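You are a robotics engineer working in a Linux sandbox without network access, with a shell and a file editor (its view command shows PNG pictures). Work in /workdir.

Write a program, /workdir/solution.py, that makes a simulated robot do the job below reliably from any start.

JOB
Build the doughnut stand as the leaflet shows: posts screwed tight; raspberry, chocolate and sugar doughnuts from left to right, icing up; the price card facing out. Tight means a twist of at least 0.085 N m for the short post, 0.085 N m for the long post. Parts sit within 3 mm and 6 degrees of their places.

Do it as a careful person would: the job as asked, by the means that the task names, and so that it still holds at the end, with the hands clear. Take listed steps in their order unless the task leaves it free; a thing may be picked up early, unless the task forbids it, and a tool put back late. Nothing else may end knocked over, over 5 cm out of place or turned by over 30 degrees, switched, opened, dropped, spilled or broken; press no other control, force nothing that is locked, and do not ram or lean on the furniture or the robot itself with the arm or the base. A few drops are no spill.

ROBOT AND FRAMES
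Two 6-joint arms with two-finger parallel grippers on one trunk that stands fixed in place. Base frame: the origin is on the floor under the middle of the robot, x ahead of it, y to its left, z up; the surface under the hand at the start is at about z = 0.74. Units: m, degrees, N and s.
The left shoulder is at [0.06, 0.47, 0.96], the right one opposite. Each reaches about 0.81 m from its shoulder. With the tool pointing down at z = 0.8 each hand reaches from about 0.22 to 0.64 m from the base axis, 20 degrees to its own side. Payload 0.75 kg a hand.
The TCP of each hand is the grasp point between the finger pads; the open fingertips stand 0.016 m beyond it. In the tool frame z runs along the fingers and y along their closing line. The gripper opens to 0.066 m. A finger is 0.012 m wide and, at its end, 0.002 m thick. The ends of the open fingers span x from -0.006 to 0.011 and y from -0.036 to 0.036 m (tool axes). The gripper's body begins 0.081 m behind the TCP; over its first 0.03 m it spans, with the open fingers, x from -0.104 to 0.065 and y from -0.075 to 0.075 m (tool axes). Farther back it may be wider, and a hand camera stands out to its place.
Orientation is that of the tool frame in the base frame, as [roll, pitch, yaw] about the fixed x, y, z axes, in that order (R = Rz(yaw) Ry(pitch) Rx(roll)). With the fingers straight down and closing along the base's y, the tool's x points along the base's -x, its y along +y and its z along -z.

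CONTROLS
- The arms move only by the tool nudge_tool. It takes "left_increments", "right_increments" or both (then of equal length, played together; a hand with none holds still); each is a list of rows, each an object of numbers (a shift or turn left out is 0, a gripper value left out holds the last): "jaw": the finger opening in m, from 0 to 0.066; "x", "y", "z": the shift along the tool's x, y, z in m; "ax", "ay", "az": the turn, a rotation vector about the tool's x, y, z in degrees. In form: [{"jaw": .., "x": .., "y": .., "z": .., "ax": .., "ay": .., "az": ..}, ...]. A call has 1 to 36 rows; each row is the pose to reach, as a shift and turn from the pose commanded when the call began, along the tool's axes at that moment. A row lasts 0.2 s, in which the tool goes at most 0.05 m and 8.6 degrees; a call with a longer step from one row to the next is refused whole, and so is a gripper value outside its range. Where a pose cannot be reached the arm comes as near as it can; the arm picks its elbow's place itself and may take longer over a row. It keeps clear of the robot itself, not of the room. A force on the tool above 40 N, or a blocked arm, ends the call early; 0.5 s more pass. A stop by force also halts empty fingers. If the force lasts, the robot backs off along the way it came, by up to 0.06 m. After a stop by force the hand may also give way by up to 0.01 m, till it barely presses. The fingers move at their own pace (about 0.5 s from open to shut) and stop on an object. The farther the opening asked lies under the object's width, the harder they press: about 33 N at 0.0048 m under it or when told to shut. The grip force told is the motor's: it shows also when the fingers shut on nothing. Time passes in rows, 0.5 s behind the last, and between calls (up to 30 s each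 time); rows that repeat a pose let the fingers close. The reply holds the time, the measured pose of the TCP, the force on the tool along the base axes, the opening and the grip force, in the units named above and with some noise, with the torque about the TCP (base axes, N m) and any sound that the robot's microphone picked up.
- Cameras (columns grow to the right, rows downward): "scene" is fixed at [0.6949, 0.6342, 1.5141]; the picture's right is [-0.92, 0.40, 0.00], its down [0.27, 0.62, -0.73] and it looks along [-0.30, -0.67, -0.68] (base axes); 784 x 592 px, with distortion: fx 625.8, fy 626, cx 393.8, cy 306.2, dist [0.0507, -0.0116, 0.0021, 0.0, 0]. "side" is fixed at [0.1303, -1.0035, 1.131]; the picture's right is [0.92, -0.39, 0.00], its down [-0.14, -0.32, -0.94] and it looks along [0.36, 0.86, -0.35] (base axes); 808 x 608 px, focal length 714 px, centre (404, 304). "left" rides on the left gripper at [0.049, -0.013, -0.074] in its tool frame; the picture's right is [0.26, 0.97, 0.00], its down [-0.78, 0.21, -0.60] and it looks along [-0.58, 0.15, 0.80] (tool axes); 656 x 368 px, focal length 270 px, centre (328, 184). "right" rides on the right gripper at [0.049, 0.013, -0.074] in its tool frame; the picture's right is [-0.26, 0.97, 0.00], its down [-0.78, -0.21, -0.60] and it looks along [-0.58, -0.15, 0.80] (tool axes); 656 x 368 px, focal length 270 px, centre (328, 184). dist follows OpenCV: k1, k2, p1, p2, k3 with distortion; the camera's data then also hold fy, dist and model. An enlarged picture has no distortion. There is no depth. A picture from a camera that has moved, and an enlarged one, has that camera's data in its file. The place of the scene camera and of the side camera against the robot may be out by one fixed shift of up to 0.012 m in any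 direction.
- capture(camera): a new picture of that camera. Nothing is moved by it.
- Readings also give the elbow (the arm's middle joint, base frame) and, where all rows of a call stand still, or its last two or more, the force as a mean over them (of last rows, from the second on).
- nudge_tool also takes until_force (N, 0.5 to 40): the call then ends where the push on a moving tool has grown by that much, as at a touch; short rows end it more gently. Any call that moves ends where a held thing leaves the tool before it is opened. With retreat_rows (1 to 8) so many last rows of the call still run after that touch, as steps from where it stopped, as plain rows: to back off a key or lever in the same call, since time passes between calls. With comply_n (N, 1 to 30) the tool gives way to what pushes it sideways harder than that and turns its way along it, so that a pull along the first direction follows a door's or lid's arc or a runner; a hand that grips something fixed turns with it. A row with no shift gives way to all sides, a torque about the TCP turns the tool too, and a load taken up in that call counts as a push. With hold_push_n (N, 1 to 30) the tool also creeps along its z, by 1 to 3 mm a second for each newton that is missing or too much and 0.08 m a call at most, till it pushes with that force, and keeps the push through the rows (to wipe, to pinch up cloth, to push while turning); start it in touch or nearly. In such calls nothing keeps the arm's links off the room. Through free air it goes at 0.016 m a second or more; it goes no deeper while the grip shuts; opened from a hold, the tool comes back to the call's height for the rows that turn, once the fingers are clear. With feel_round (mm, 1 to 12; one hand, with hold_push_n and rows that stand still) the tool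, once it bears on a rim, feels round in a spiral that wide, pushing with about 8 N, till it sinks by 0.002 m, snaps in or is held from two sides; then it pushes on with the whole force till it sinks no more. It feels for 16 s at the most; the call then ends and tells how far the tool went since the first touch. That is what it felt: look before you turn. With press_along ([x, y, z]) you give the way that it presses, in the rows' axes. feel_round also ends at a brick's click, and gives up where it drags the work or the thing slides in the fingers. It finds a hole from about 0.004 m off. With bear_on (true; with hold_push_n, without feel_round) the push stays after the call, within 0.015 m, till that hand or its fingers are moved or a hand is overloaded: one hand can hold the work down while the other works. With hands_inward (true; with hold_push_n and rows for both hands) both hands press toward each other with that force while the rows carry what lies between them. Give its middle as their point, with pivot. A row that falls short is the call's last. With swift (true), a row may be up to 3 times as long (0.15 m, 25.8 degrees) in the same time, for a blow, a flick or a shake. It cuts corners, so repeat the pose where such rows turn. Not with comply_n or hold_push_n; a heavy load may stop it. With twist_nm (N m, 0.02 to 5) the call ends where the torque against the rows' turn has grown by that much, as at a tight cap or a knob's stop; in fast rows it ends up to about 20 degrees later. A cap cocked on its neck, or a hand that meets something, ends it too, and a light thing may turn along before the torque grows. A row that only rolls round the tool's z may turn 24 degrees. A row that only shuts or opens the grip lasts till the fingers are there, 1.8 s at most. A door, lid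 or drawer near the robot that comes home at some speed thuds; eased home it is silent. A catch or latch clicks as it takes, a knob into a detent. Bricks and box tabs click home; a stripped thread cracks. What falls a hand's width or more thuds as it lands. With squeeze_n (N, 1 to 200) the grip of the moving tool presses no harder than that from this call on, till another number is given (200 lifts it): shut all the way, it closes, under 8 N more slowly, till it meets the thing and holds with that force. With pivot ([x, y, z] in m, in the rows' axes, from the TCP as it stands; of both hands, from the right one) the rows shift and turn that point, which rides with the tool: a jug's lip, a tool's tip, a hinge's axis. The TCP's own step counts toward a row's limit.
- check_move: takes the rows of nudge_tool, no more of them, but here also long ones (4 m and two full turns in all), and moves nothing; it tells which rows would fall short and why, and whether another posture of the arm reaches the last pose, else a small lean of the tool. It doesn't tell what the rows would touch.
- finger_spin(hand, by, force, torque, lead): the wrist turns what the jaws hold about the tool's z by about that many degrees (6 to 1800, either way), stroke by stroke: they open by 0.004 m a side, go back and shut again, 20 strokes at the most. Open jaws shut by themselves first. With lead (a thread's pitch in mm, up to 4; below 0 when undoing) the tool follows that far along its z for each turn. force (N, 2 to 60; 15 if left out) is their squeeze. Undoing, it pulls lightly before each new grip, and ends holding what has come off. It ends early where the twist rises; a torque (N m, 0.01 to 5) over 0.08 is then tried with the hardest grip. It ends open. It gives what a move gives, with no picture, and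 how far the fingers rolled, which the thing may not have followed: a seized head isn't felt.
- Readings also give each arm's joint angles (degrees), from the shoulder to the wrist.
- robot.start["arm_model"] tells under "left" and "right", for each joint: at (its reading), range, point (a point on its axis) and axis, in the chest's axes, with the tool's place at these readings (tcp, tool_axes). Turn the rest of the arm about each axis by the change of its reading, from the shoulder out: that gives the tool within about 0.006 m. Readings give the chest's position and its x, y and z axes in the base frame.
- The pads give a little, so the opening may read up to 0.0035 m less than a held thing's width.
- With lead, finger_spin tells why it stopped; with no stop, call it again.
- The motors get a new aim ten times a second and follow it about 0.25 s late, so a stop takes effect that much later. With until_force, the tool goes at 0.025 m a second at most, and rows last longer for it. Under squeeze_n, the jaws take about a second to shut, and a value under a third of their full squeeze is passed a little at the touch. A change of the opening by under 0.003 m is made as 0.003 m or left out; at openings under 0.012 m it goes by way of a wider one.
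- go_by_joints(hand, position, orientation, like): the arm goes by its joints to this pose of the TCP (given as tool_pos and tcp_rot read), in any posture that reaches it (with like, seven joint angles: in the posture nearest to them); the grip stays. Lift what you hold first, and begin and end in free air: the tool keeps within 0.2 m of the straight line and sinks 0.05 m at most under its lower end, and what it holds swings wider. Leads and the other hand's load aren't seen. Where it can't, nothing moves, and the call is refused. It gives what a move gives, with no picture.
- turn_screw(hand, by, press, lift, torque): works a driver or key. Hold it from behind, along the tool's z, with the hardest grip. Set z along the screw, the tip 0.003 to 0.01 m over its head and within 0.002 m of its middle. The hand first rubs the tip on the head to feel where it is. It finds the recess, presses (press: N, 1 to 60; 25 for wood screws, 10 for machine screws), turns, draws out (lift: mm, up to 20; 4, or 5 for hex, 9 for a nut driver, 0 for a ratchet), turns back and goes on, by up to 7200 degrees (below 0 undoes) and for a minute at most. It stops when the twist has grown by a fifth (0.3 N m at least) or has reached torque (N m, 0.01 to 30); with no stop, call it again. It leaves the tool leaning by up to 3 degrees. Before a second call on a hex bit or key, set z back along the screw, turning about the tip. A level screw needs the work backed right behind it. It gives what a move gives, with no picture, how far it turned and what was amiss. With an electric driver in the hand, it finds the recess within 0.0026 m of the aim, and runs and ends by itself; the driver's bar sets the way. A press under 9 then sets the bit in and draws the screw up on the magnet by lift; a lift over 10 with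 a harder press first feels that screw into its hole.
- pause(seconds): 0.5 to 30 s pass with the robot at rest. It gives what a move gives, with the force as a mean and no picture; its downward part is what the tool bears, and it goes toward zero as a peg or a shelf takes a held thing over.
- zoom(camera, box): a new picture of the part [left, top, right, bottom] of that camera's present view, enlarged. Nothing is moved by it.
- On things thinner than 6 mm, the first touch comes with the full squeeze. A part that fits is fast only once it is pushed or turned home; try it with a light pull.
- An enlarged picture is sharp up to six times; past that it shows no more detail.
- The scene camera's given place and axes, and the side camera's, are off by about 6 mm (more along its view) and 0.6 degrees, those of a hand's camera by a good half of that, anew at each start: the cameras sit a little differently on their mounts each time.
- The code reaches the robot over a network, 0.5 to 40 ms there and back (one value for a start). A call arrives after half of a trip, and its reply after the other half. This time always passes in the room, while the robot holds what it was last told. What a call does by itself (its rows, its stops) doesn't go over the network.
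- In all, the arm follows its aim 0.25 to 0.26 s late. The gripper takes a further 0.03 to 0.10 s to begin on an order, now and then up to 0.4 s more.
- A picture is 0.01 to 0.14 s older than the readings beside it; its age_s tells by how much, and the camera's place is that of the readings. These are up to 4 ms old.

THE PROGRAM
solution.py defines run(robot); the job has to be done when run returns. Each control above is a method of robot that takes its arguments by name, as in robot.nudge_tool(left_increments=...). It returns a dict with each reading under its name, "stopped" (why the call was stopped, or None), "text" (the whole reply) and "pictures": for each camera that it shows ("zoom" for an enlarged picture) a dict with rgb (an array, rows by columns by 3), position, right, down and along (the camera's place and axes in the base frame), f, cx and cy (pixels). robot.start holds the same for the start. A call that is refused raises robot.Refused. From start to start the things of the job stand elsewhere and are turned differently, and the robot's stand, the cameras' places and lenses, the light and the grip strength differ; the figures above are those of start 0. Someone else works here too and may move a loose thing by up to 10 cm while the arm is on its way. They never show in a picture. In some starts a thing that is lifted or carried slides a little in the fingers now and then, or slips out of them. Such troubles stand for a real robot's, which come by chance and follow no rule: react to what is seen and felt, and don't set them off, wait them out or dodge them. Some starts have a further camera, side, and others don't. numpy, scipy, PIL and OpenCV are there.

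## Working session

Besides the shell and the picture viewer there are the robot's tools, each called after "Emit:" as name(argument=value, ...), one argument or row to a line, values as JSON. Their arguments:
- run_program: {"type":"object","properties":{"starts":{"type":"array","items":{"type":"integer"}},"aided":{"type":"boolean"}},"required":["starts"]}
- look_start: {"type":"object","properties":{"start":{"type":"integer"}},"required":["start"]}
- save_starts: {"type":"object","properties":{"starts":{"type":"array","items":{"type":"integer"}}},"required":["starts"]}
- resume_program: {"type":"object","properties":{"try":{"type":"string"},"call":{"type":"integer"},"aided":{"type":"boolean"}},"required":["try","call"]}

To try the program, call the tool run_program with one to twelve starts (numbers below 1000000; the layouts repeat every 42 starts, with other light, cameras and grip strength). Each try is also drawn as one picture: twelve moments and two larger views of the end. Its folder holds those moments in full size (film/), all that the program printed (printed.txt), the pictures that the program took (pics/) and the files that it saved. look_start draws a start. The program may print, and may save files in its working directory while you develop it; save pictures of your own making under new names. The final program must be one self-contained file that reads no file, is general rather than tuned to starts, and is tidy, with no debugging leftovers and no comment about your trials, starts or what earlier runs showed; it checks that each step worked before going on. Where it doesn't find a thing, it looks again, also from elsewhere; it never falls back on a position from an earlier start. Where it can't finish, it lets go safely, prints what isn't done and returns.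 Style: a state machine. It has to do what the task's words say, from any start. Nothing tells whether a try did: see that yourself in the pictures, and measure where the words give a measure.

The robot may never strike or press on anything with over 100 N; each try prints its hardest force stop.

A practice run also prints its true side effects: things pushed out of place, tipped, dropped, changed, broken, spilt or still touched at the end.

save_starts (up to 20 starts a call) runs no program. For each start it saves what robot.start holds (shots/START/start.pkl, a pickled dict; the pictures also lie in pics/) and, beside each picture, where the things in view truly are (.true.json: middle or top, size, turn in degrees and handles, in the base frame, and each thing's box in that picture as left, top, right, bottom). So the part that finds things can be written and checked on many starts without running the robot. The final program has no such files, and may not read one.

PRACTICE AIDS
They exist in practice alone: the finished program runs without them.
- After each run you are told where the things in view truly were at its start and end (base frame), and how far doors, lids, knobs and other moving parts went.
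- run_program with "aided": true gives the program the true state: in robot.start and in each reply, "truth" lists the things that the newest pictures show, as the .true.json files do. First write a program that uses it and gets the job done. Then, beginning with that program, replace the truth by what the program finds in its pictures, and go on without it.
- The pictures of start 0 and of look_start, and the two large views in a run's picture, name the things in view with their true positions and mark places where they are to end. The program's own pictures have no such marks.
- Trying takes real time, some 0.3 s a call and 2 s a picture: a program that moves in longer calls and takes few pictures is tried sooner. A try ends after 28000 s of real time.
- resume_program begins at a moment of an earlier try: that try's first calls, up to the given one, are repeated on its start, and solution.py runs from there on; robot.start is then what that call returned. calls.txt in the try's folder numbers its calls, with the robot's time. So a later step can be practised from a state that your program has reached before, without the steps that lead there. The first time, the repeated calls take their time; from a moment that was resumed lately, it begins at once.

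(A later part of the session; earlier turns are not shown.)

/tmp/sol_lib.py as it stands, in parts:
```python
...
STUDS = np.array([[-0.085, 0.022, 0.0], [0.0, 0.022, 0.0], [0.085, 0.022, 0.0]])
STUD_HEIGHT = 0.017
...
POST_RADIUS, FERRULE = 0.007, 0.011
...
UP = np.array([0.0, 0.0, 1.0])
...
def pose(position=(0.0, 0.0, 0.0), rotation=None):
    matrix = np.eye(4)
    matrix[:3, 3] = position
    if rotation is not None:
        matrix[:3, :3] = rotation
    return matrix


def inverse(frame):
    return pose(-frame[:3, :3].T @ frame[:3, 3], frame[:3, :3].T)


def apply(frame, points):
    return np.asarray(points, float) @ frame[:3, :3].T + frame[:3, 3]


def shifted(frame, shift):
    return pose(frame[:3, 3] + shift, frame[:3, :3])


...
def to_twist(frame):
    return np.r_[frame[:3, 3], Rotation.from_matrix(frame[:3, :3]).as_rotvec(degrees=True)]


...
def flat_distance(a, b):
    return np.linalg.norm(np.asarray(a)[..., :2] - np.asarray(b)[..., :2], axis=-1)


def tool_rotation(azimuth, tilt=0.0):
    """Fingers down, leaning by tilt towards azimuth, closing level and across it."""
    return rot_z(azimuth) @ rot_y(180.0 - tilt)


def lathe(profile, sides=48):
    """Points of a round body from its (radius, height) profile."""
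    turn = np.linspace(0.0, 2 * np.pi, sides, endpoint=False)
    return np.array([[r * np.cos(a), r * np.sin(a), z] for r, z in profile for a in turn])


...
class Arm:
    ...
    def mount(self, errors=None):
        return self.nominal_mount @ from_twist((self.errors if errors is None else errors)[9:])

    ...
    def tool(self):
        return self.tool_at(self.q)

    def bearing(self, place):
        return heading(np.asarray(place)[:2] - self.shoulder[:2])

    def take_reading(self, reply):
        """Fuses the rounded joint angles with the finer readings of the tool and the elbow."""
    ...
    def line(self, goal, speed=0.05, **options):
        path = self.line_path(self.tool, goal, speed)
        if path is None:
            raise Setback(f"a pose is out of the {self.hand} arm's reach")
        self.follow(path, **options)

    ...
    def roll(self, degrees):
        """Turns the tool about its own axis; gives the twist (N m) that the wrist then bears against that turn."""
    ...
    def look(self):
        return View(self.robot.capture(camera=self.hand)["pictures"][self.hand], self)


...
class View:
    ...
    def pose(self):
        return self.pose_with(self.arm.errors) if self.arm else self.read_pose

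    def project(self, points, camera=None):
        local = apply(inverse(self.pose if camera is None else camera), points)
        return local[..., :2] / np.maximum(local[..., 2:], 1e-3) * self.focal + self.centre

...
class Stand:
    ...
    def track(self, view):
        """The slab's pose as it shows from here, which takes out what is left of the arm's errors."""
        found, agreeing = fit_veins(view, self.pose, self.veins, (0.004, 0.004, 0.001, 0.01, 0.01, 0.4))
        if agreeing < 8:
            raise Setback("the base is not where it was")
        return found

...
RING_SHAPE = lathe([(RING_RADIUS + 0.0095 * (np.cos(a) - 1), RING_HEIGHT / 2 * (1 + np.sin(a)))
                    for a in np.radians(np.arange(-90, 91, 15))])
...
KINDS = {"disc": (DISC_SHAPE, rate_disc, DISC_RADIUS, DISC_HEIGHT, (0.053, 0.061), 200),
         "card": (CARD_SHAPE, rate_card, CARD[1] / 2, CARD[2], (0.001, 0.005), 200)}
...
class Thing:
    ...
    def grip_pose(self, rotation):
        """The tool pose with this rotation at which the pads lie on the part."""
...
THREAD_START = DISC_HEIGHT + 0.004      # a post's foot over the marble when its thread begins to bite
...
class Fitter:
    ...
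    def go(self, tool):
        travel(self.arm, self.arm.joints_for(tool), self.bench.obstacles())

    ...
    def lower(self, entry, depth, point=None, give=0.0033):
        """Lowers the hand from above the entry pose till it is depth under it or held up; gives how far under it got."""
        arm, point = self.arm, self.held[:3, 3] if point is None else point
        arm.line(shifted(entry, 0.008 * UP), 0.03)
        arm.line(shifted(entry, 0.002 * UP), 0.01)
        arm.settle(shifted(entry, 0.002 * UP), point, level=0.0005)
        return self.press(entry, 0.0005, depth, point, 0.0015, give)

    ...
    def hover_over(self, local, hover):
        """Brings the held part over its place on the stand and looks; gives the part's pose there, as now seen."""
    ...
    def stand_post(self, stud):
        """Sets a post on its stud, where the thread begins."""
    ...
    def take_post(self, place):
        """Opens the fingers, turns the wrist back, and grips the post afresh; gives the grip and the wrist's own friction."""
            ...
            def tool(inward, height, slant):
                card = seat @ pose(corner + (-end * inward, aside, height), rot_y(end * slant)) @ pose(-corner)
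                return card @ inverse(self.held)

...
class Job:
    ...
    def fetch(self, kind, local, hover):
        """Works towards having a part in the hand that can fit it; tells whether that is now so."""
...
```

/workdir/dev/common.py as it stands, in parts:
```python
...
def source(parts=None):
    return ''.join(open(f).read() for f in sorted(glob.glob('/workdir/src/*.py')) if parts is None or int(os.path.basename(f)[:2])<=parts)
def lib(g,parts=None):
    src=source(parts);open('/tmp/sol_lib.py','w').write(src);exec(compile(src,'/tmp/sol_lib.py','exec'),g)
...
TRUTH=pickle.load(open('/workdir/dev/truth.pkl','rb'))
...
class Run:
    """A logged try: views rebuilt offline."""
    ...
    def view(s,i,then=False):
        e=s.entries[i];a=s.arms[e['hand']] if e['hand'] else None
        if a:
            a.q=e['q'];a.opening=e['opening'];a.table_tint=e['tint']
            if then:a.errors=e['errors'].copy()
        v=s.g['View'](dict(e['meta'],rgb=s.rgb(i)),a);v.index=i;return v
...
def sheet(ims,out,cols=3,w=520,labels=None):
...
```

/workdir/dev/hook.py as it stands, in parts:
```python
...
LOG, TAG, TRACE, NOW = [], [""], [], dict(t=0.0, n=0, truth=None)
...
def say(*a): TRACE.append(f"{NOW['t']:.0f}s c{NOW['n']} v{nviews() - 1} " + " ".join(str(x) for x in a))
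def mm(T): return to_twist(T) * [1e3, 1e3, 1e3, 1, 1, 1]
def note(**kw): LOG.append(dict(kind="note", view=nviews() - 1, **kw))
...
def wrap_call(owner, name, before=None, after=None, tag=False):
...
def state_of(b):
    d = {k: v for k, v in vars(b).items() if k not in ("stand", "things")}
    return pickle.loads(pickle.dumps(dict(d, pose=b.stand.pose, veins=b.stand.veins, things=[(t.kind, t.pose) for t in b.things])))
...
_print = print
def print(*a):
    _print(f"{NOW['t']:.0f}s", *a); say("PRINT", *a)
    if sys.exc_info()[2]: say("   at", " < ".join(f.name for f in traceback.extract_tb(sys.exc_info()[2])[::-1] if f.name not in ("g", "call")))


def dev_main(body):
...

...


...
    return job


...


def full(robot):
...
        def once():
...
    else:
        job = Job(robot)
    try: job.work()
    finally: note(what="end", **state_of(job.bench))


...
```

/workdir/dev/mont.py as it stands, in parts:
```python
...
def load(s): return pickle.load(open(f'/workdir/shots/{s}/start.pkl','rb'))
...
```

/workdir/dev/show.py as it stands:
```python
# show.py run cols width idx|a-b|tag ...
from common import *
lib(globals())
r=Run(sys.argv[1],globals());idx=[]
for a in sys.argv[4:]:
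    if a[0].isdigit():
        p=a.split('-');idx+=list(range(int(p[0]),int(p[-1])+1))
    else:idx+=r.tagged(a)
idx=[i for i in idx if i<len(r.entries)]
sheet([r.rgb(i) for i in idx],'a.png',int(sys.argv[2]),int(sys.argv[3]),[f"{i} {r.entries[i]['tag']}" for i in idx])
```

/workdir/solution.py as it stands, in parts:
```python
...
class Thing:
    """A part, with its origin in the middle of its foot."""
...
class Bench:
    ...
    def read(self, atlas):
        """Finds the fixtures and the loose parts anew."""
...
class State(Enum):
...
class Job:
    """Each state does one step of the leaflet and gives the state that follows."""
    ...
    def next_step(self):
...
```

```bash
cd /workdir/dev
python3 - <<'EOF'
h=open('hook.py').read()
h=h.replace('''def full(robot):
    job = Job(robot)
''','''def snapshot(job):
    f = job.fitter
    d = state_of(job.bench); d["veins"] = None
    d["extra"] = [{k: v for k, v in vars(t).items() if k not in ("rate", "shape")} for t in job.bench.things]
    return dict(bench=d, arms=[{k: pickle.loads(pickle.dumps(getattr(a, k))) for k in ("errors", "lag_trim", "jaw", "table_tint", "command", "load")} for a in f.arms],
                arm=f.arms.index(f.arm), thing=f.thing and (f.thing.kind, f.thing.pose), held=f.held, call=NOW["n"] + NOW.get("base", 0))


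def restore(robot, snap):
    robot.start = dict(robot.start, pictures={h: robot.capture(camera=h)["pictures"][h] for h in ("left", "right")})
    job = Job(robot); f, b = job.fitter, job.bench
    d = dict(snap["bench"])
    b.stand.pose, b.stand.veins = d.pop("pose"), d.pop("veins").astype(np.float32)
    b.things = [Thing(k, p) for k, p in d.pop("things")]
    for t, e in zip(b.things, d.pop("extra", [])): vars(t).update(e)
    vars(b).update(d)
    for a, s in zip(f.arms, snap["arms"]): vars(a).update(s); b.stand.tips[a] = None
    f.arm, f.thing, f.held = f.arms[snap["arm"]], snap["thing"] and Thing(*snap["thing"]), snap["held"]
    NOW["base"] = snap["call"]; job.surveys = 1
    note(what="bench", views=[], **state_of(b))
    return job


wrap_call(Job, "next_step", after=lambda r, j: (note(what="snap", state=r.name, **snapshot(j)), say("== call", NOW["n"] + NOW.get("base", 0), r.name)))


def full(robot):
    if "SNAP" in globals():
        job = restore(robot, SNAP); survey = job.states[State.SURVEY]
        def once():
            job.states[State.SURVEY] = survey
            return job.next_step()
        job.states[State.SURVEY] = once
    else:
        job = Job(robot)
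''')
open('hook.py','w').write(h)
EOF
cat > resume.py <<'EOF'
# resume.py RUN CALL [experiments]: builds solution.py that goes on from the last snapshot at or before CALL
import sys,pickle,zlib,base64,glob;sys.path.insert(0,'/workdir/dev')
import numpy as np
from common import source
def build(snap,names):
    blob=base64.b64encode(zlib.compress(pickle.dumps(snap))).decode()
    s=source()+open('/workdir/dev/hook.py').read()+f'\nimport zlib,base64\nSNAP=pickle.loads(zlib.decompress(base64.b64decode("{blob}")))\n'+''.join(open(f'/workdir/dev/{a}.py').read() for a in names)
    compile(s,'solution.py','exec');open('/workdir/solution.py','w').write(s);print('resume at call',snap['call'],snap.get('state'),len(s)//1000,'kB')
if __name__=='__main__':
    log=pickle.load(open(sorted(glob.glob(f'/workdir/runs/{sys.argv[1]}*'))[-1]+'/log.pkl','rb'))
    snap=[e for e in log if e.get('what')=='snap' and e['call']<=int(sys.argv[2])][-1]
    snap['bench']['veins']=[e for e in log if e.get('what')=='bench'][-1]['veins'].astype(np.float16)
    build(snap,sys.argv[3:])
EOF
python3 - <<'EOF'
from common import *
print([t for t in TRUTH[4] if 'post' in str(t)][:1] if isinstance(TRUTH[4],list) else {k:v for k,v in TRUTH[4].items() if 'post' in k})
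EOF
grep -v "roll\|veins\|fit " ../runs/022_start4/trace.txt | sed -n 1,40p | cut -c1-140
```

```text
[{'name': 'short post', 'centre': [0.665, 0.334, 0.79], 'size': [0.014, 0.014, 0.085], 'yaw': -124.0, 'tilt': 0, 'foot_top_z': [0.748, 0.833], 'box': [361, 263, 373, 301]}]
0s c0 v-1 survey
29s c21 v8 calibrate
75s c39 v16 calibrated 0.98 8
107s c58 v25 calibrate
143s c75 v33 calibrated 0.89 16
143s c75 v33 bench {'disc': 3, 'card': 1, 'raspberry': 3, 'chocolate': 4, 'sugar': 3, 'short post': 2, 'long post': 1} ['long post', 'short 
143s c75 v33 pick left disc [336. 516. 740.] tilt 0 az 10
167s c85 v36    picked True 0.0562 22.2
167s c85 v36 fit_disc 0
178s c94 v37    press 6.2 of 6.5 [ 1. -0.]
181s c98 v37    press 16.7 of 17.0 [0.4 0.6]
184s c100 v37 pick left disc [444. 592. 740.] tilt 0 az 20
197s c110 v40    picked True 0.0554 21.7
197s c110 v40 fit_disc 1
210s c119 v41    press 4.9 of 6.5 [1.8 1.4]
213s c123 v41    press 16.0 of 17.0 [2.1 1.5]
216s c125 v41 pick left disc [496. 268. 740.] tilt 0 az -20
230s c137 v44    picked True 0.056 21.9
230s c137 v44 fit_disc 2
241s c145 v45    press 1.2 of 6.5 [-0.2  0.1]
255s c162 v46    press 1.5 of 6.5 [ 1.5 -0.5]
266s c175 v47    press 1.5 of 6.5 [ 0.4 -0.1]
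278s c187 v48    press 1.9 of 6.5 [ 1.7 -0.6]
290s c200 v49    press 6.1 of 6.5 [1.5 2. ]
294s c204 v49    press 15.7 of 17.0 [1.9 2. ]
297s c206 v49 pick left long post [699.9 382.4 747. ] tilt 20 az -10
314s c219 v52    picked True 0.0126 22.0
314s c219 v52 stand_post 1
332s c237 v53    press 4.7 of 8.0 [2.1 0.6]
334s c240 v53    play 0.9
337s c243 v53 tighten 1
797s c532 v54 PRINT Setback in POSTS: the post does not come tight
797s c532 v54    at tighten < posts < work
802s c535 v54 survey
852s c572 v72 find_base
856s c574 v73 bench {'disc': 0, 'card': 1, 'raspberry': 3, 'chocolate': 4, 'sugar': 3, 'short post': 2, 'long post': 0} [None, 'short post',
856s c574 v73 tighten 1
1313s c862 v74 PRINT Setback in POSTS: the post does not come tight
1313s c862 v74    at tighten < posts < work
1317s c865 v74 survey
```

```bash
cd /workdir/dev && cat > xtq.py <<'EOF'

def body(robot):
    job = restore(robot, SNAP); f = job.fitter; arm = f.arm; b = job.bench
    b.things = [t for t in b.things if not (t.kind == "short post" and abs(t.place[0] - 0.665) > 0.012)]
    while not job.fetch("short post", STUDS[0] + THREAD_START * UP, 0.024): pass
    f.stand_post(0)
    post = Thing("short post", f.stand.pose @ pose(STUDS[0] + THREAD_START * UP))
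    above = shifted(post.grip_pose(tool_rotation(arm.bearing(post.place) + 60)), 0.03 * UP)
    f.go(above); view = arm.look()
    post.pose = f.stand.track(view) @ pose(STUDS[0] + THREAD_START * UP)
    place = post.grip_pose(above[:3, :3])[:3, 3] - 0.005 * UP
    arm.line(pose(place, above[:3, :3]), 0.03)
    def yaw():
        for cam in ("left", "scene"):
            for t in robot.capture(camera=cam).get("truth", []):
                if t["name"] == "short post": return t["yaw"], t["centre"][2]
    global POST_SQUEEZE
    POST_SQUEEZE = 12
    for k in range(4):
        grip, _ = f.take_post(place - 0.0008 * k * UP); arm.line(shifted(grip, -0.0015 * UP), 0.012, learn=False)
        _print("down", [round(arm.roll(150), 2) for _ in range(2)], yaw())
    place = place - 0.004 * UP
    for N, reps in ((6, 8), (10, 4), (14, 4), (18, 4), (30, 8)):
        POST_SQUEEZE = N; out = []
        for k in range(reps):
            grip, fr = f.take_post(place)
            out.append("%.0f/%.0f/%.0f" % (100 * fr, 100 * arm.roll(50), yaw()[0]))
        _print("N", N, arm.reply["left_grip_force"], *out)
    def rows(angles, jaws=None, **k):
        r = robot.nudge_tool(left_increments=[dict(az=float(a), jaw=float(j)) for a, j in zip(angles, jaws or [0.0] * len(angles))], **k)
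        arm.take_reading(r); arm.command = arm.command + np.eye(6)[5] * arm.side * angles[-1]; arm.jaw = 0.0
        return "%.0f/%.0f" % (100 * r["left_torque"][2], yaw()[0])
    out = []
    for k in range(4): f.take_post(place); out.append(rows(np.arange(1, 31) * 1.5))
    _print("slow", *out); out = []
    for k in range(4): f.take_post(place); out.append(rows(np.arange(1, 4) * 23.0))
    _print("fast", *out); out = []
    for k in range(4):
        f.take_post(place); arm.grip(0.03, rows=4); out.append(rows(np.arange(1, 7) * 15.0, squeeze_n=200))
    _print("closing", *out); out = []
    for k in range(4): f.take_post(place - 0.015 * UP); out.append(rows(np.arange(1, 7) * 8.0))
    _print("deep", *out); out = []
    for k in range(4):
        f.take_post(place)
        r = robot.finger_spin(hand="left", by=60, torque=0.15, force=60); arm.take_reading(r); arm.command = None
        out.append("%s/%.0f" % (bool(r["stopped"]), yaw()[0]))
    _print("spin", *out)
run = dev_main(body)
EOF
python3 - <<'EOF'
from common import *
import resume
lib(globals())
r=Run('022_start4',globals())
b=dict([n for n in r.notes if n['what']=='bench'][0]);[b.pop(k) for k in('kind','view','what','views')]
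b['veins']=b['veins'].astype(np.float16);b['built']=[['disc'],['disc','long post'],['disc']];b['tight']=[False,True,False]
b['things']=[t for t in b['things'] if t[0] not in('disc','long post')];b['racked'][0]=None
arms=[dict(errors=r.arms[h].errors,jaw=0.066) for h in('left','right')]
resume.build(dict(bench=b,arms=arms,arm=0,thing=None,held=None,call=535),['xtq'])
EOF
```

```text
resume at call 535 None 467 kB
```

Emit:
resume_program(
  try="022_start4",
  call=535,
  aided=true,
)

```text
start 4: the program ran to its end; ended at 1428 s after 445 calls; force stops 0; side effects: none; picture: runs/024_start4/film.png
truly, at the start (base frame, m): marble stand base middle [0.398, 0.118, 0.762], turned -8.0 degrees; price card middle [0.398, 0.327, 0.775], turned -99.0 degrees; slate disc middle [0.337, 0.52, 0.744], turned 61.0 degrees; mini raspberry doughnut middle [0.407, -0.163, 0.756], turned 100.0 degrees; mini raspberry doughnut middle [0.574, -0.134, 0.756], turned 167.0 degrees; mini raspberry doughnut middle [0.346, -0.304, 0.756], turned -8.0 degrees; slate disc middle [0.496, 0.269, 0.744], turned 90.0 degrees; mini chocolate doughnut middle [0.323, -0.178, 0.756], turned -59.0 degrees; mini chocolate doughnut middle [0.476, -0.065, 0.756], turned 8.0 degrees; mini chocolate doughnut middle [0.505, -0.233, 0.756], turned 75.0 degrees; mini chocolate doughnut middle [0.392, -0.08, 0.756], turned 142.0 degrees; slate disc middle [0.445, 0.595, 0.744], turned 3.0 degrees; mini sugar doughnut middle [0.421, -0.247, 0.756], turned -151.0 degrees; mini sugar doughnut middle [0.52, -0.43, 0.75], turned -168.0 degrees; mini sugar doughnut middle [0.491, -0.149, 0.756], turned -17.0 degrees; short post middle [0.665, 0.334, 0.79], turned -124.0 degrees
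truly, at the end (base frame, m): marble stand base middle [0.395, 0.119, 0.762], turned -7.0 degrees; price card middle [0.398, 0.327, 0.775], turned -99.0 degrees; slate disc middle [0.313, 0.152, 0.772], turned 3.0 degrees; mini raspberry doughnut middle [0.407, -0.163, 0.756], turned 100.0 degrees; mini raspberry doughnut middle [0.574, -0.134, 0.756], turned 167.0 degrees; mini raspberry doughnut middle [0.346, -0.304, 0.756], turned -8.0 degrees; slate disc middle [0.482, 0.13, 0.772], turned -28.0 degrees; mini chocolate doughnut middle [0.323, -0.178, 0.756], turned -59.0 degrees; mini chocolate doughnut middle [0.476, -0.065, 0.756], turned 8.0 degrees; mini chocolate doughnut middle [0.505, -0.233, 0.756], turned 75.0 degrees; mini chocolate doughnut middle [0.392, -0.08, 0.756], turned 142.0 degrees; slate disc middle [0.397, 0.141, 0.772], turned -125.0 degrees; mini sugar doughnut middle [0.421, -0.247, 0.756], turned -151.0 degrees; mini sugar doughnut middle [0.52, -0.43, 0.75], turned -168.0 degrees; mini sugar doughnut middle [0.491, -0.149, 0.756], turned -17.0 degrees; short post middle [0.314, 0.152, 0.819], turned -172.0 degrees
down [np.float64(0.06), np.float64(0.09)] (-98.0, 0.823)
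down [np.float64(0.08), np.float64(0.09)] (-32.0, 0.822)
down [np.float64(0.11), np.float64(0.08)] (32.0, 0.821)
down [np.float64(0.09), np.float64(0.07)] (100.0, 0.82)
N 6 6.1 7/7/52 4/9/4 4/9/-44 5/5/-93 4/1/-142 3/4/-161 3/13/-162 8/13/-162
N 10 9.5 6/7/-165 4/4/-165 4/5/-165 2/4/-165
N 14 13.0 5/5/-167 6/2/-167 3/8/-167 5/7/-167
N 18 16.0 5/7/-168 5/8/-168 4/9/-168 3/12/-168
N 30 21.8 4/9/-170 3/5/-170 2/4/-170 5/7/-170 5/5/-170 6/9/-170 1/2/-170 8/8/-170
slow 9/-170 13/-170 18/-171 19/-171
fast 13/-171 16/-171 6/-171 12/-171
closing 14/-171 14/-171 13/-171 14/-171
deep 12/-171 10/-171 9/-171 10/-172
spin True/-172 False/-172 False/-172 False/-172
calls 445 t 1428.0 views 5 cpu 4
```

```bash
cd /workdir; sed -n 681,720p runs/022_start4/trace.txt | cut -c1-120; grep -h "press\|play" runs/022_start1/trace.txt | tail -9; cd dev; python3 show.py 022_start4 3 520 143-148
```

```text
2918s c1922 v142 stand_post 2
2923s c1924 v143    veins 37 [-2.   0.7  0.5  0.3]
2923s c1924 v143    fit short post held [-0.3 -1.  -2.4 -1.7 -0.2  0. ] s0.94
2931s c1933 v143    press 1.5 of 8.0 [ 1.3 -1.2]
2934s c1936 v143    play 4.0
2936s c1939 v144    veins 47 [-1.7  0.6  0.7  0.4]
2936s c1939 v144    fit short post held [ 1.4 -0.9  0.4 -0.5 -1.   0. ] s1.00
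2942s c1945 v144    press 1.2 of 8.0 [0.1 0.1]
2945s c1948 v145    veins 43 [-1.8  0.3  0.   0.3]
2945s c1948 v145    fit short post held [-0.2 -0.1 -0.1 -0.4 -0.   0. ] s0.99
2955s c1960 v145    press 1.0 of 8.0 [-0.1 -0.1]
2958s c1963 v146    veins 34 [-1.8  0.6  0.5  0.3]
2958s c1963 v146    fit short post held [ 0.4 -0.3 -0.  -0.3 -0.3  0. ] s0.95
2969s c1975 v146    press 1.6 of 8.0 [-0.  -1.1]
2972s c1978 v146    play 4.4
2975s c1981 v147    veins 45 [-1.9  0.6  0.4  0.3]
2975s c1981 v147    fit short post held [ 0.2 -1.2  0.4 -0.8 -0.1  0. ] s0.97
2987s c1995 v147    press 1.6 of 8.0 [ 2.2 -1.1]
2990s c1998 v147    play 4.9
2992s c2001 v148    veins 47 [-1.3  0.3  0.6  0.3]
2992s c2001 v148    fit short post held [-0.2 -0.  -0.2 -0.3 -0.   0. ] s0.99
2998s c2007 v148    press 1.8 of 8.0 [-0.1 -0.1]
3002s c2010 v148    play 6.1
3004s c2013 v149    veins 50 [-1.7  0.7  0.6  0.3]
3004s c2013 v149    fit short post held [ 0.  -0.9  0.4 -0.4  0.2  0. ] s0.98
3012s c2021 v149    press 1.7 of 8.0 [ 0.4 -0.7]
3015s c2024 v149    play 5.5
3017s c2027 v150    veins 35 [-1.8  0.8  0.5  0.4]
3017s c2027 v150    fit short post held [ 0.1 -0.5 -0.3 -1.  -0.4  0. ] s0.96
3029s c2041 v150    press 1.5 of 8.0 [-0.1 -0.6]
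3032s c2044 v150    play 3.1
3036s c2047 v150 tighten 2
3038s c2049 v151    veins 29 [-1.6  0.3  0.3  0.3]
3038s c2049 v151    fit short post  [-3.4  1.7 -0.  -1.  -1.9 -0. ] s0.11
3038s c2049 v151 PRINT Setback in POSTS: a short post is not where it was
3038s c2049 v151    at measure < tighten < posts < work
281s c181 v45    press 17.2 of 17.0 [ 0.2 -0.8]
316s c211 v49    press 5.5 of 6.5 [ 0.6 -0.5]
320s c215 v49    press 14.9 of 17.0 [ 1.2 -0.9]
349s c237 v53    press 1.9 of 8.0 [ 0.1 -1. ]
352s c240 v53    play 0.1
610s c411 v58    press 2.4 of 8.0 [-0.6 -0.8]
612s c414 v58    play 0.4
827s c555 v63    press 2.3 of 8.0 [ 0.5 -0.6]
829s c558 v63    play 0.5
```

View /workdir/out/a.png

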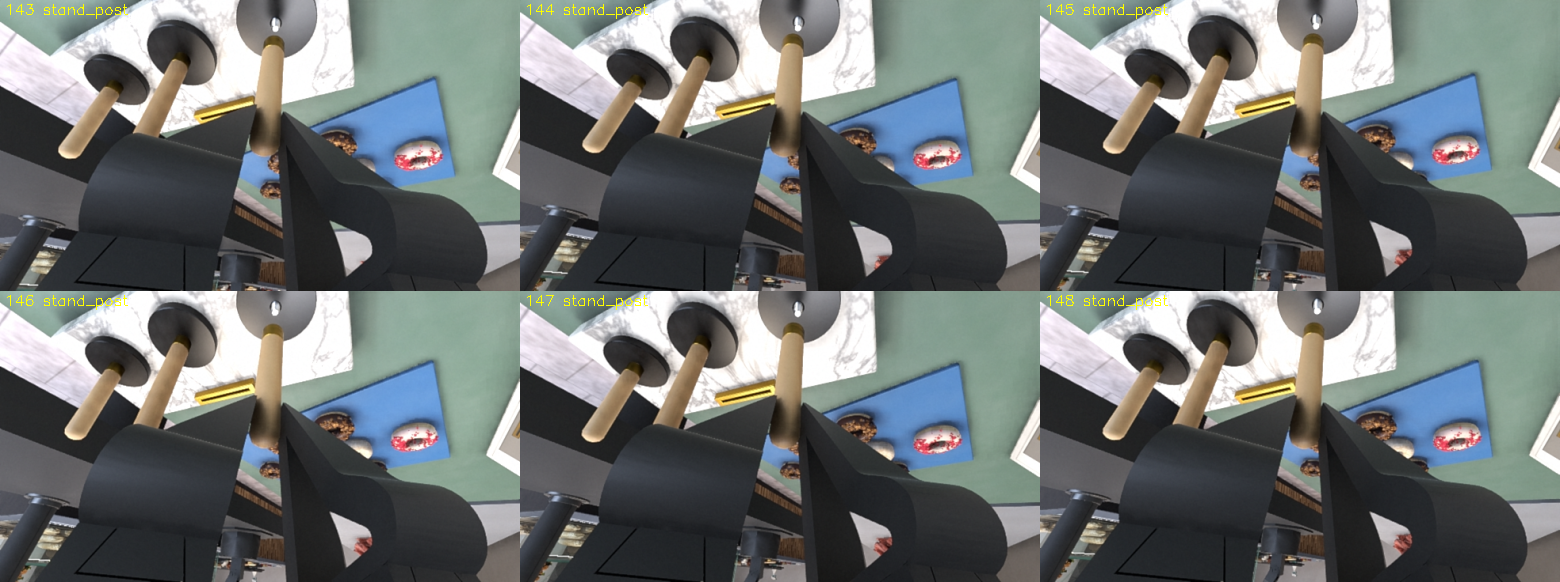

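```bash
cd /workdir/dev && cat > ov.py <<'EOF'
from common import *
lib(globals())
def draw(view,shapes,centre,half,scale):
    """shapes: (points, camera or None, colour, hull?)"""
    c=np.rint(centre).astype(int);M=np.array([[scale,0,-(c[0]-half[0])*scale],[0,scale,-(c[1]-half[1])*scale]],float)
    im=cv2.warpAffine(view.rgb,M,(2*half[0]*scale,2*half[1]*scale),flags=cv2.INTER_CUBIC)
    for pts,cam,col,hull in shapes:
        px=(view.project(pts,cam)-(c-half))*scale
        if hull:px=cv2.convexHull(px.astype(np.float32))[:,0]
        for p in px[::1]:cv2.circle(im,tuple(np.rint(p).astype(int).tolist()),1,col,-1)
    return im
EOF
cat > t21.py <<'EOF'
from ov import *
ims=[]
for name,idx in(('022_start4',[143,145,138,53]),('022_start21',[60,65,68]),('022_start1',[58])):
    r=Run(name,globals())
    for i in idx:
        v=r.view(i);ns=[n for n in r.notes if n['view']==i]
        st=[n for n in ns if n['what']=='veins'][-1]['found'];f=[n for n in ns if n['what']=='fit'][-1]
        held=f['found'];tool=v.pose@inverse(v.arm.mount());foot=(tool@held)[:3,3]
        stud=min(STUDS,key=lambda s:flat_distance(apply(st,s),foot))
        sh=[(apply(st,lathe([(0.003,STUD_HEIGHT)],12)+stud),None,(255,0,0),0),(apply(st,lathe([(0.029,0.009)],60)+stud),None,(0,255,0),0),
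            (apply(held,lathe([(0.007,0),(0.007,FERRULE)],24)),v.arm.mount(),(0,255,255),0),(apply(held,KINDS[f['thing']][0]),v.arm.mount(),(255,0,255),1)]
        ims.append(draw(v,sh,v.project(foot)+(0,50),(48,105),4));print(name,i,to_twist(held)*[1e3,1e3,1e3,1,1,1])
sheet(ims,'a.png',4,384)
EOF
python3 t21.py
```

```text
022_start4 143 [  25.81    0.54   78.29  130.26 -101.81  -23.79]
022_start4 145 [  26.96   -0.37   77.58  129.85 -101.74  -25.7 ]
022_start4 138 [  14.9     0.55   79.85  126.21 -117.05  -10.91]
022_start4 53 [ 30.41   0.15  96.83 139.57 -91.33 -25.42]
022_start21 60 [  0.47  -0.57  79.88 -67.03 166.98   0.46]
022_start21 65 [  0.91  -1.2   79.89 -81.1  160.35   1.25]
022_start21 68 [   4.22   -0.94   79.68   80.24 -158.57   -2.89]
022_start1 58 [  12.14    0.84   78.39  121.9  -123.17   -8.54]
```

View /workdir/out/a.png

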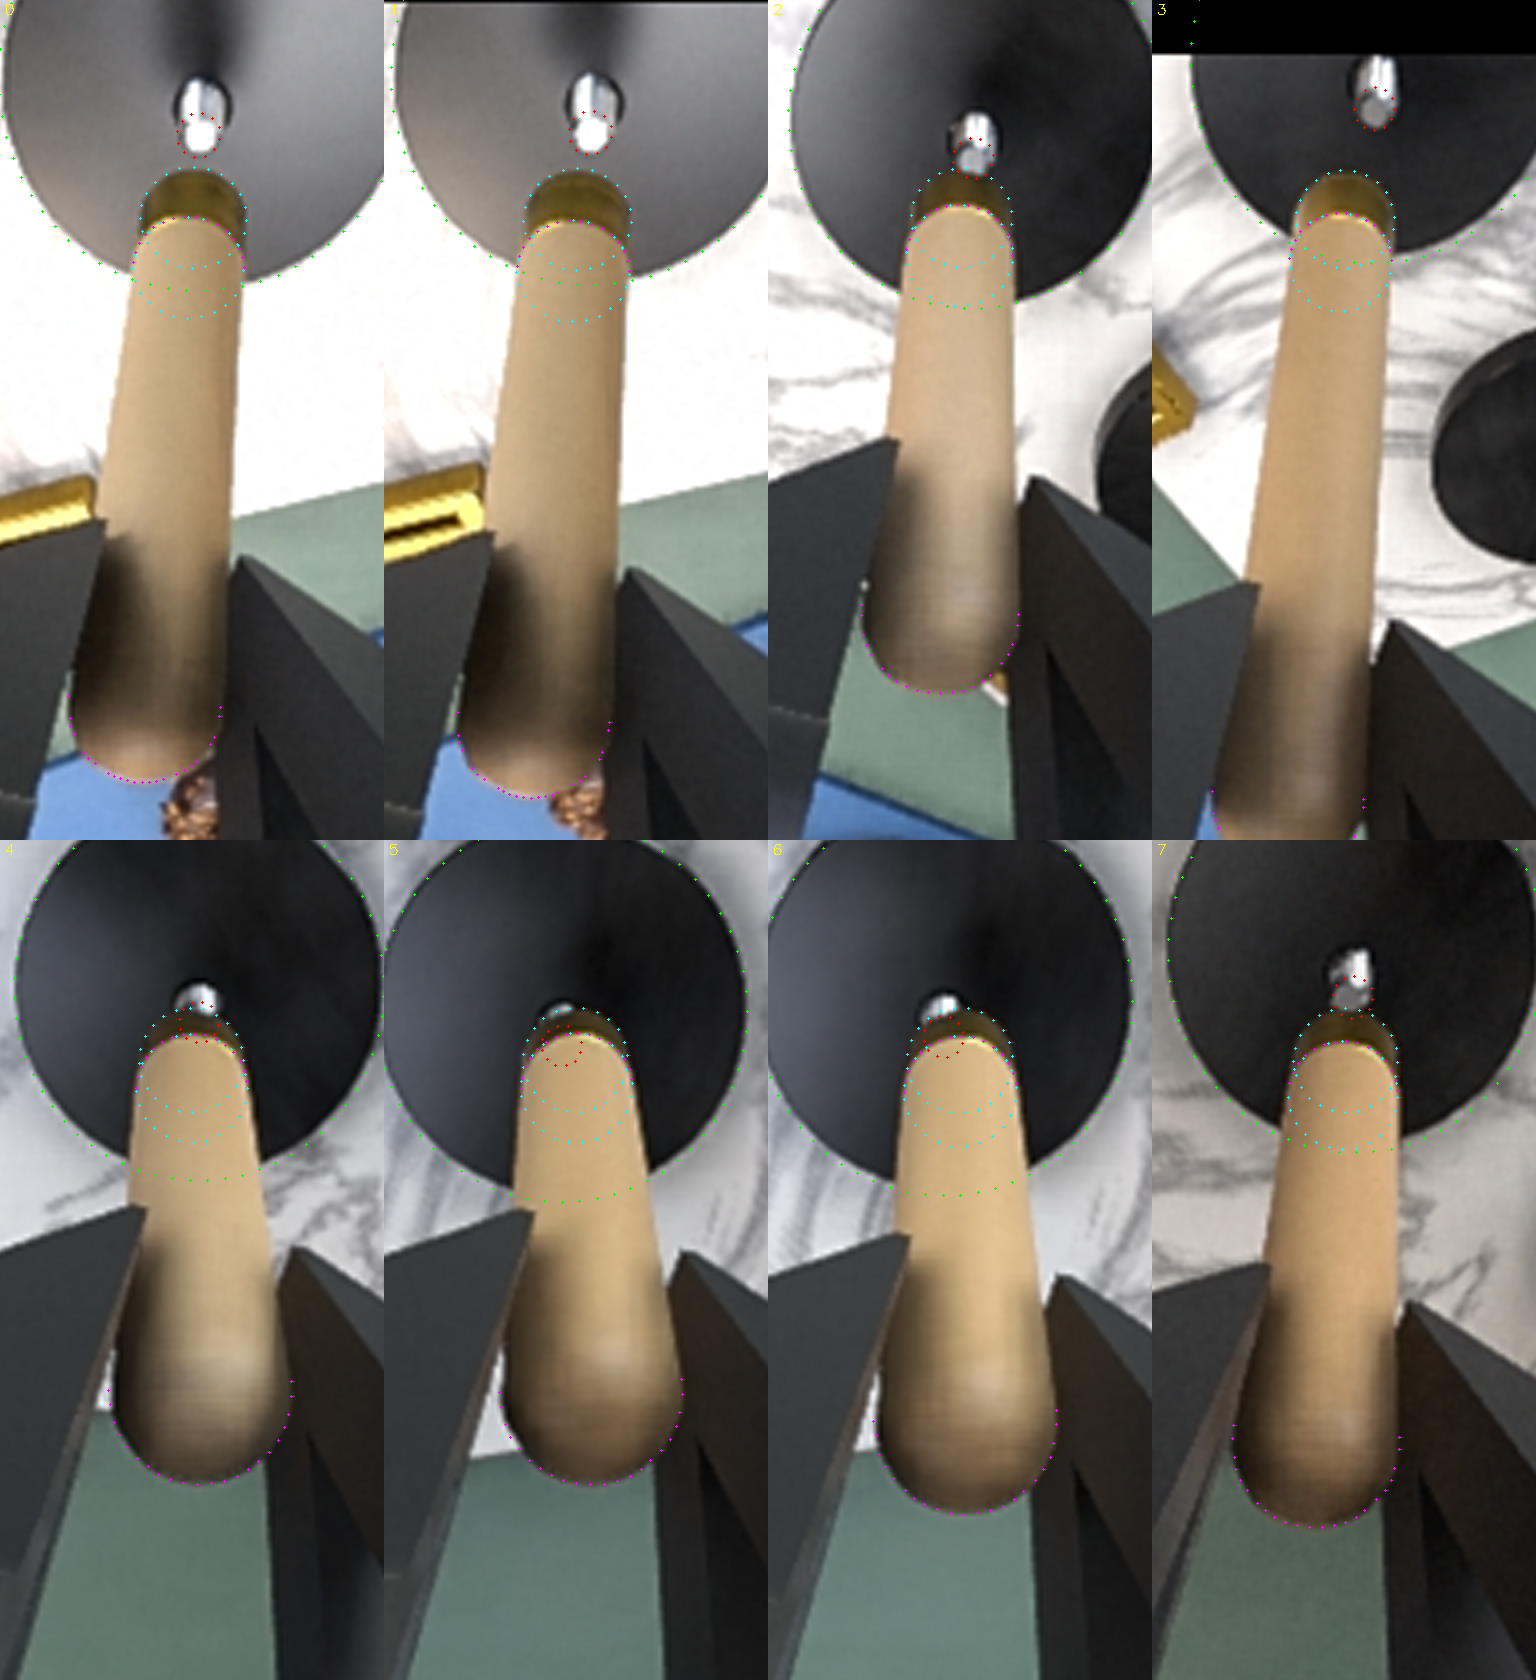

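```bash
cd /workdir/dev && cat > xtq.py <<'EOF'

def body(robot):
    job = restore(robot, SNAP); f = job.fitter; arm = f.arm; b = job.bench
    b.things = [t for t in b.things if not (t.kind == "short post" and abs(t.place[0] - 0.665) > 0.012)]
    while not job.fetch("short post", STUDS[2] + THREAD_START * UP, 0.024): pass
    def truth():
        for t in robot.capture(camera="left").get("truth", []):
            if t["name"] == "short post":
                est = arm.tool @ f.held
                return (np.array(t["centre"]) - apply(est, 0.0425 * UP)) * 1e3, t["tilt"]
    _print("after pick", truth(), mm(f.held))
    for y in (-2.4, -1.2, 0, 1.2, 2.4):
        for x in (-2.4, -1.2, 0, 1.2, 2.4):
            seat = f.hover_over(STUDS[2] + THREAD_START * UP, 0.024)
            tr = truth()
            entry = shifted(seat, np.r_[x / 1e3, y / 1e3, STUD_HEIGHT - THREAD_START]) @ inverse(f.held)
            sunk = f.lower(entry, 0.008, give=0.0026)
            off = (apply(arm.tool, f.held[:3, 3]) - seat[:3, 3])[:2] * 1e3
            _print(x, y, "sunk %.1f" % (sunk * 1e3), off, "hover", *tr, "low", *truth(), f.held[:3, 3] * 1e3)
            arm.line(shifted(entry, 0.01 * UP), 0.02, learn=False)
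    _print("seat", seat[:3, 3] * 1e3, "cam", (arm.tool @ arm.mount())[:3, 3] * 1e3, "x", arm.tool[:3, 0] * 10)
run = dev_main(body)
EOF
cat > r535.py <<'EOF'
from common import *
import resume
lib(globals())
r=Run('022_start4',globals())
b=dict([n for n in r.notes if n['what']=='bench'][0]);[b.pop(k) for k in('kind','view','what','views')]
b['veins']=b['veins'].astype(np.float16);b['built']=[['disc'],['disc','long post'],['disc']];b['tight']=[False,True,False]
b['things']=[t for t in b['things'] if t[0] not in('disc','long post')];b['racked'][0]=None
arms=[dict(errors=r.arms[h].errors,jaw=0.066) for h in('left','right')]
resume.build(dict(bench=b,arms=arms,arm=0,thing=None,held=None,call=535),sys.argv[1:])
EOF
python3 r535.py xtq
```

```text
resume at call 535 None 466 kB
```

Emit:
resume_program(
  try="022_start4",
  call=535,
  aided=true,
)

```text
start 4: the program ran to its end; ended at 1119 s after 399 calls; force stops 0; side effects: stand post is still touched; picture: runs/025_start4/film.png
truly, at the start (base frame, m): marble stand base middle [0.398, 0.118, 0.762], turned -8.0 degrees; price card middle [0.398, 0.327, 0.775], turned -99.0 degrees; slate disc middle [0.337, 0.52, 0.744], turned 61.0 degrees; mini raspberry doughnut middle [0.407, -0.163, 0.756], turned 100.0 degrees; mini raspberry doughnut middle [0.574, -0.134, 0.756], turned 167.0 degrees; mini raspberry doughnut middle [0.346, -0.304, 0.756], turned -8.0 degrees; slate disc middle [0.496, 0.269, 0.744], turned 90.0 degrees; mini chocolate doughnut middle [0.323, -0.178, 0.756], turned -59.0 degrees; mini chocolate doughnut middle [0.476, -0.065, 0.756], turned 8.0 degrees; mini chocolate doughnut middle [0.505, -0.233, 0.756], turned 75.0 degrees; mini chocolate doughnut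 middle [0.392, -0.08, 0.756], turned 142.0 degrees; slate disc middle [0.445, 0.595, 0.744], turned 3.0 degrees; mini sugar doughnut middle [0.421, -0.247, 0.756], turned -151.0 degrees; mini sugar doughnut middle [0.52, -0.43, 0.75], turned -168.0 degrees; mini sugar doughnut middle [0.491, -0.149, 0.756], turned -17.0 degrees; short post middle [0.665, 0.334, 0.79], turned -124.0 degrees
truly, at the end (base frame, m): marble stand base middle [0.397, 0.119, 0.762], turned -7.0 degrees; price card middle [0.398, 0.327, 0.775], turned -99.0 degrees; slate disc middle [0.315, 0.152, 0.772], turned 4.0 degrees; mini raspberry doughnut middle [0.407, -0.163, 0.756], turned 100.0 degrees; mini raspberry doughnut middle [0.574, -0.134, 0.756], turned 167.0 degrees; mini raspberry doughnut middle [0.346, -0.304, 0.756], turned -8.0 degrees; slate disc middle [0.483, 0.131, 0.772], turned -27.0 degrees; mini chocolate doughnut middle [0.323, -0.178, 0.756], turned -59.0 degrees; mini chocolate doughnut middle [0.476, -0.065, 0.756], turned 8.0 degrees; mini chocolate doughnut middle [0.505, -0.233, 0.756], turned 75.0 degrees; mini chocolate doughnut middle [0.392, -0.08, 0.756], turned 142.0 degrees; slate disc middle [0.399, 0.142, 0.772], turned -124.0 degrees; mini sugar doughnut middle [0.421, -0.247, 0.756], turned -151.0 degrees; mini sugar doughnut middle [0.52, -0.43, 0.75], turned -168.0 degrees; mini sugar doughnut middle [0.491, -0.149, 0.756], turned -17.0 degrees; short post middle [0.483, 0.132, 0.837], turned 135.0 degrees
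 1.7, -2.7]), 0) [  24.9    0.    77.3  130.7 -102.4  -22.6]
-2.4 -2.4 sunk -1.5 [-1.9 -3.3] hover [-2.7  1.4 -2.1] 16 low [-3.   1.6 -1.5] 10 [34.5  0.9 71.4]
-1.2 -2.4 sunk 0.5 [-1.1 -4.3] hover [-3.5  0.1 -0.4] 10 low [-2.8  1.3 -0.5] 1 [42.3 -1.7 68.5]
0 -2.4 sunk 0.4 [-0.1 -4.2] hover [-2.7  0.6  0.3] 2 low [-2.6  1.2 -0.4] 0 [43.8 -1.7 67.6]
1.2 -2.4 sunk 1.1 [ 0.8 -3.2] hover [-2.9  0.8  0.2] 1 low [-3.5  1.2 -0.2] 0 [44.8 -1.5 66.8]
2.4 -2.4 sunk 0.9 [ 2.2 -3.1] hover [-2.6  1.1  0.2] 0 low [-2.8  0.9 -0.3] 1 [45.6 -1.6 65.8]
-2.4 -1.2 sunk 0.8 [-2.  -1.9] hover [-3.3 -0.1  0. ] 1 low [-3.4  0.  -0.2] 0 [46.4 -1.3 65. ]
-1.2 -1.2 sunk 0.8 [-2.3 -2.1] hover [-3.   0.5  0. ] 0 low [-2.6  1.  -0.4] 1 [46.5 -1.3 64.7]
0 -1.2 sunk 4.9 [ 1.5 -0.2] hover [-3.   0.9 -0.3] 2 low [-3.1  1.2 -0.4] 0 [47.7 -1.  63.7]
1.2 -1.2 sunk 0.6 [ 1.6 -1.6] hover [-3.7 -0.  -0.2] 1 low [-3.3  0.1 -0.6] 0 [48.  -0.7 63.3]
2.4 -1.2 sunk 1.3 [ 3.5 -2.2] hover [-3.3  0.7 -0.3] 0 low [-3.9  1.2  0.1] 1 [47.9 -0.8 63.6]
-2.4 0 sunk 0.6 [-2.1  0.1] hover [-3.2 -0.   0.3] 1 low [-2.6  0.2 -0.3] 1 [48.2 -2.2 63. ]
-1.2 0 sunk 4.6 [1.6 0.9] hover [-3.1  0.2 -0.2] 0 low [-3.2  0.3 -0.8] 0 [48.3 -1.9 62.8]
0 0 sunk 1.7 [ 1.2 -0.3] hover [-3.4 -0.1 -0.1] 0 low [-3.7  0.6 -0.4] 1 [48.1 -1.5 63.3]
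1.2 0 sunk 4.4 [1.8 1.1] hover [-3.6 -0.2  0.1] 1 low [-3.2  0.1 -0.6] 0 [48.3 -1.5 63.2]
2.4 0 sunk 4.5 [1.8 1.1] hover [-2.9  0.1 -0.3] 0 low [-3.3  0.2 -0.9] 0 [47.7 -1.2 63.7]
-2.4 1.2 sunk 0.3 [-1.7  1.2] hover [-2.9 -0.3 -0.1] 1 low [-3.3 -0.1  0.1] 1 [47.3 -0.5 64.2]
-1.2 1.2 sunk 0.7 [-0.1  1. ] hover [-3.2 -1.1 -0.5] 1 low [-3.4  0.4 -0.3] 1 [47.2 -1.1 64.5]
0 1.2 sunk 4.2 [1.7 1.2] hover [-3.3  0.2  0.1] 1 low [-3.  -0.2 -0.9] 0 [47.3 -1.2 64.2]
1.2 1.2 sunk 4.2 [2.  0.8] hover [-3.  -0.2  0.4] 1 low [-3.2  0.4 -0.8] 0 [46.8 -0.8 64.9]
2.4 1.2 sunk 4.6 [1.6 0.2] hover [-2.8  0.7 -0.1] 0 low [-2.8  0.9 -0.4] 0 [46.8 -0.6 65.4]
-2.4 2.4 sunk 0.7 [-0.7  1.7] hover [-2.6  0.7  0.6] 1 low [-3.3  0.  -0.4] 1 [46.8 -0.4 65.5]
-1.2 2.4 sunk 0.6 [-0.6  0.8] hover [-3.4  0.5 -0.2] 1 low [-3.9  0.8  0.4] 1 [47.2  0.1 65. ]
0 2.4 sunk 0.8 [0.6 2.3] hover [-3.4  0.3 -0.4] 1 low [-2.7 -0.2 -0.3] 1 [47.9 -0.7 64.3]
1.2 2.4 sunk 4.0 [2.4 1.7] hover [-3.1  0.8  0.2] 1 low [-3.5  0.3 -1. ] 0 [48.1 -0.8 64.1]
2.4 2.4 sunk 0.7 [3.3 2.4] hover [-3.4 -0.4  0.3] 0 low [-3.7  0.1  0.3] 1 [47.7 -0.7 64.7]
seat [485.7 129.4 781.9] cam [525.5 219.4 899.4] x [ 4.2  6.4 -6.4]
calls 399 t 1118.6 views 28 cpu 10
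```

```bash
cd /workdir/dev; grep "held" ../runs/025*/trace.txt | head -4; cat > t22.py <<'EOF'
from ov import *
ims=[]
r=Run(sys.argv[1],globals())
for i in map(int,sys.argv[2:]):
    v=r.view(i);f=[n for n in r.notes if n['view']==i and n['what']=='fit'][-1]
    cam=v.arm.mount() if f['held'] else None
    sh=[(apply(f['guess'],RING_SHAPE),cam,(255,255,0),1),(apply(f['found'],RING_SHAPE),cam,(0,255,255),1),(apply(f['found'],lathe([(0.010,0.0105)],24)),cam,(0,255,0),0)]
    ims.append(draw(v,sh,v.project(apply(f['found'],0.01*UP),cam),(110,95),2))
sheet(ims,'a.png',4,380,sys.argv[2:])
EOF
python3 t22.py 022_start21 70 71 72 73 80 81 82 83 105 106 107 108
```

```text
822s c18 v3    fit short post held [  1.7 -10.9   2.3  -6.7   0.3   0. ] s0.84
835s c35 v4    fit short post held [ 4.5 -7.4 -0.7 -8.7 -4.5  0. ] s1.00
846s c49 v5    fit short post held [ 0.5 -1.7 -0.1 -1.9 -0.6 -0. ] s1.00
860s c67 v6    fit short post held [ 0.1 -1.3 -0.  -1.1 -0.1 -0. ] s0.98
```

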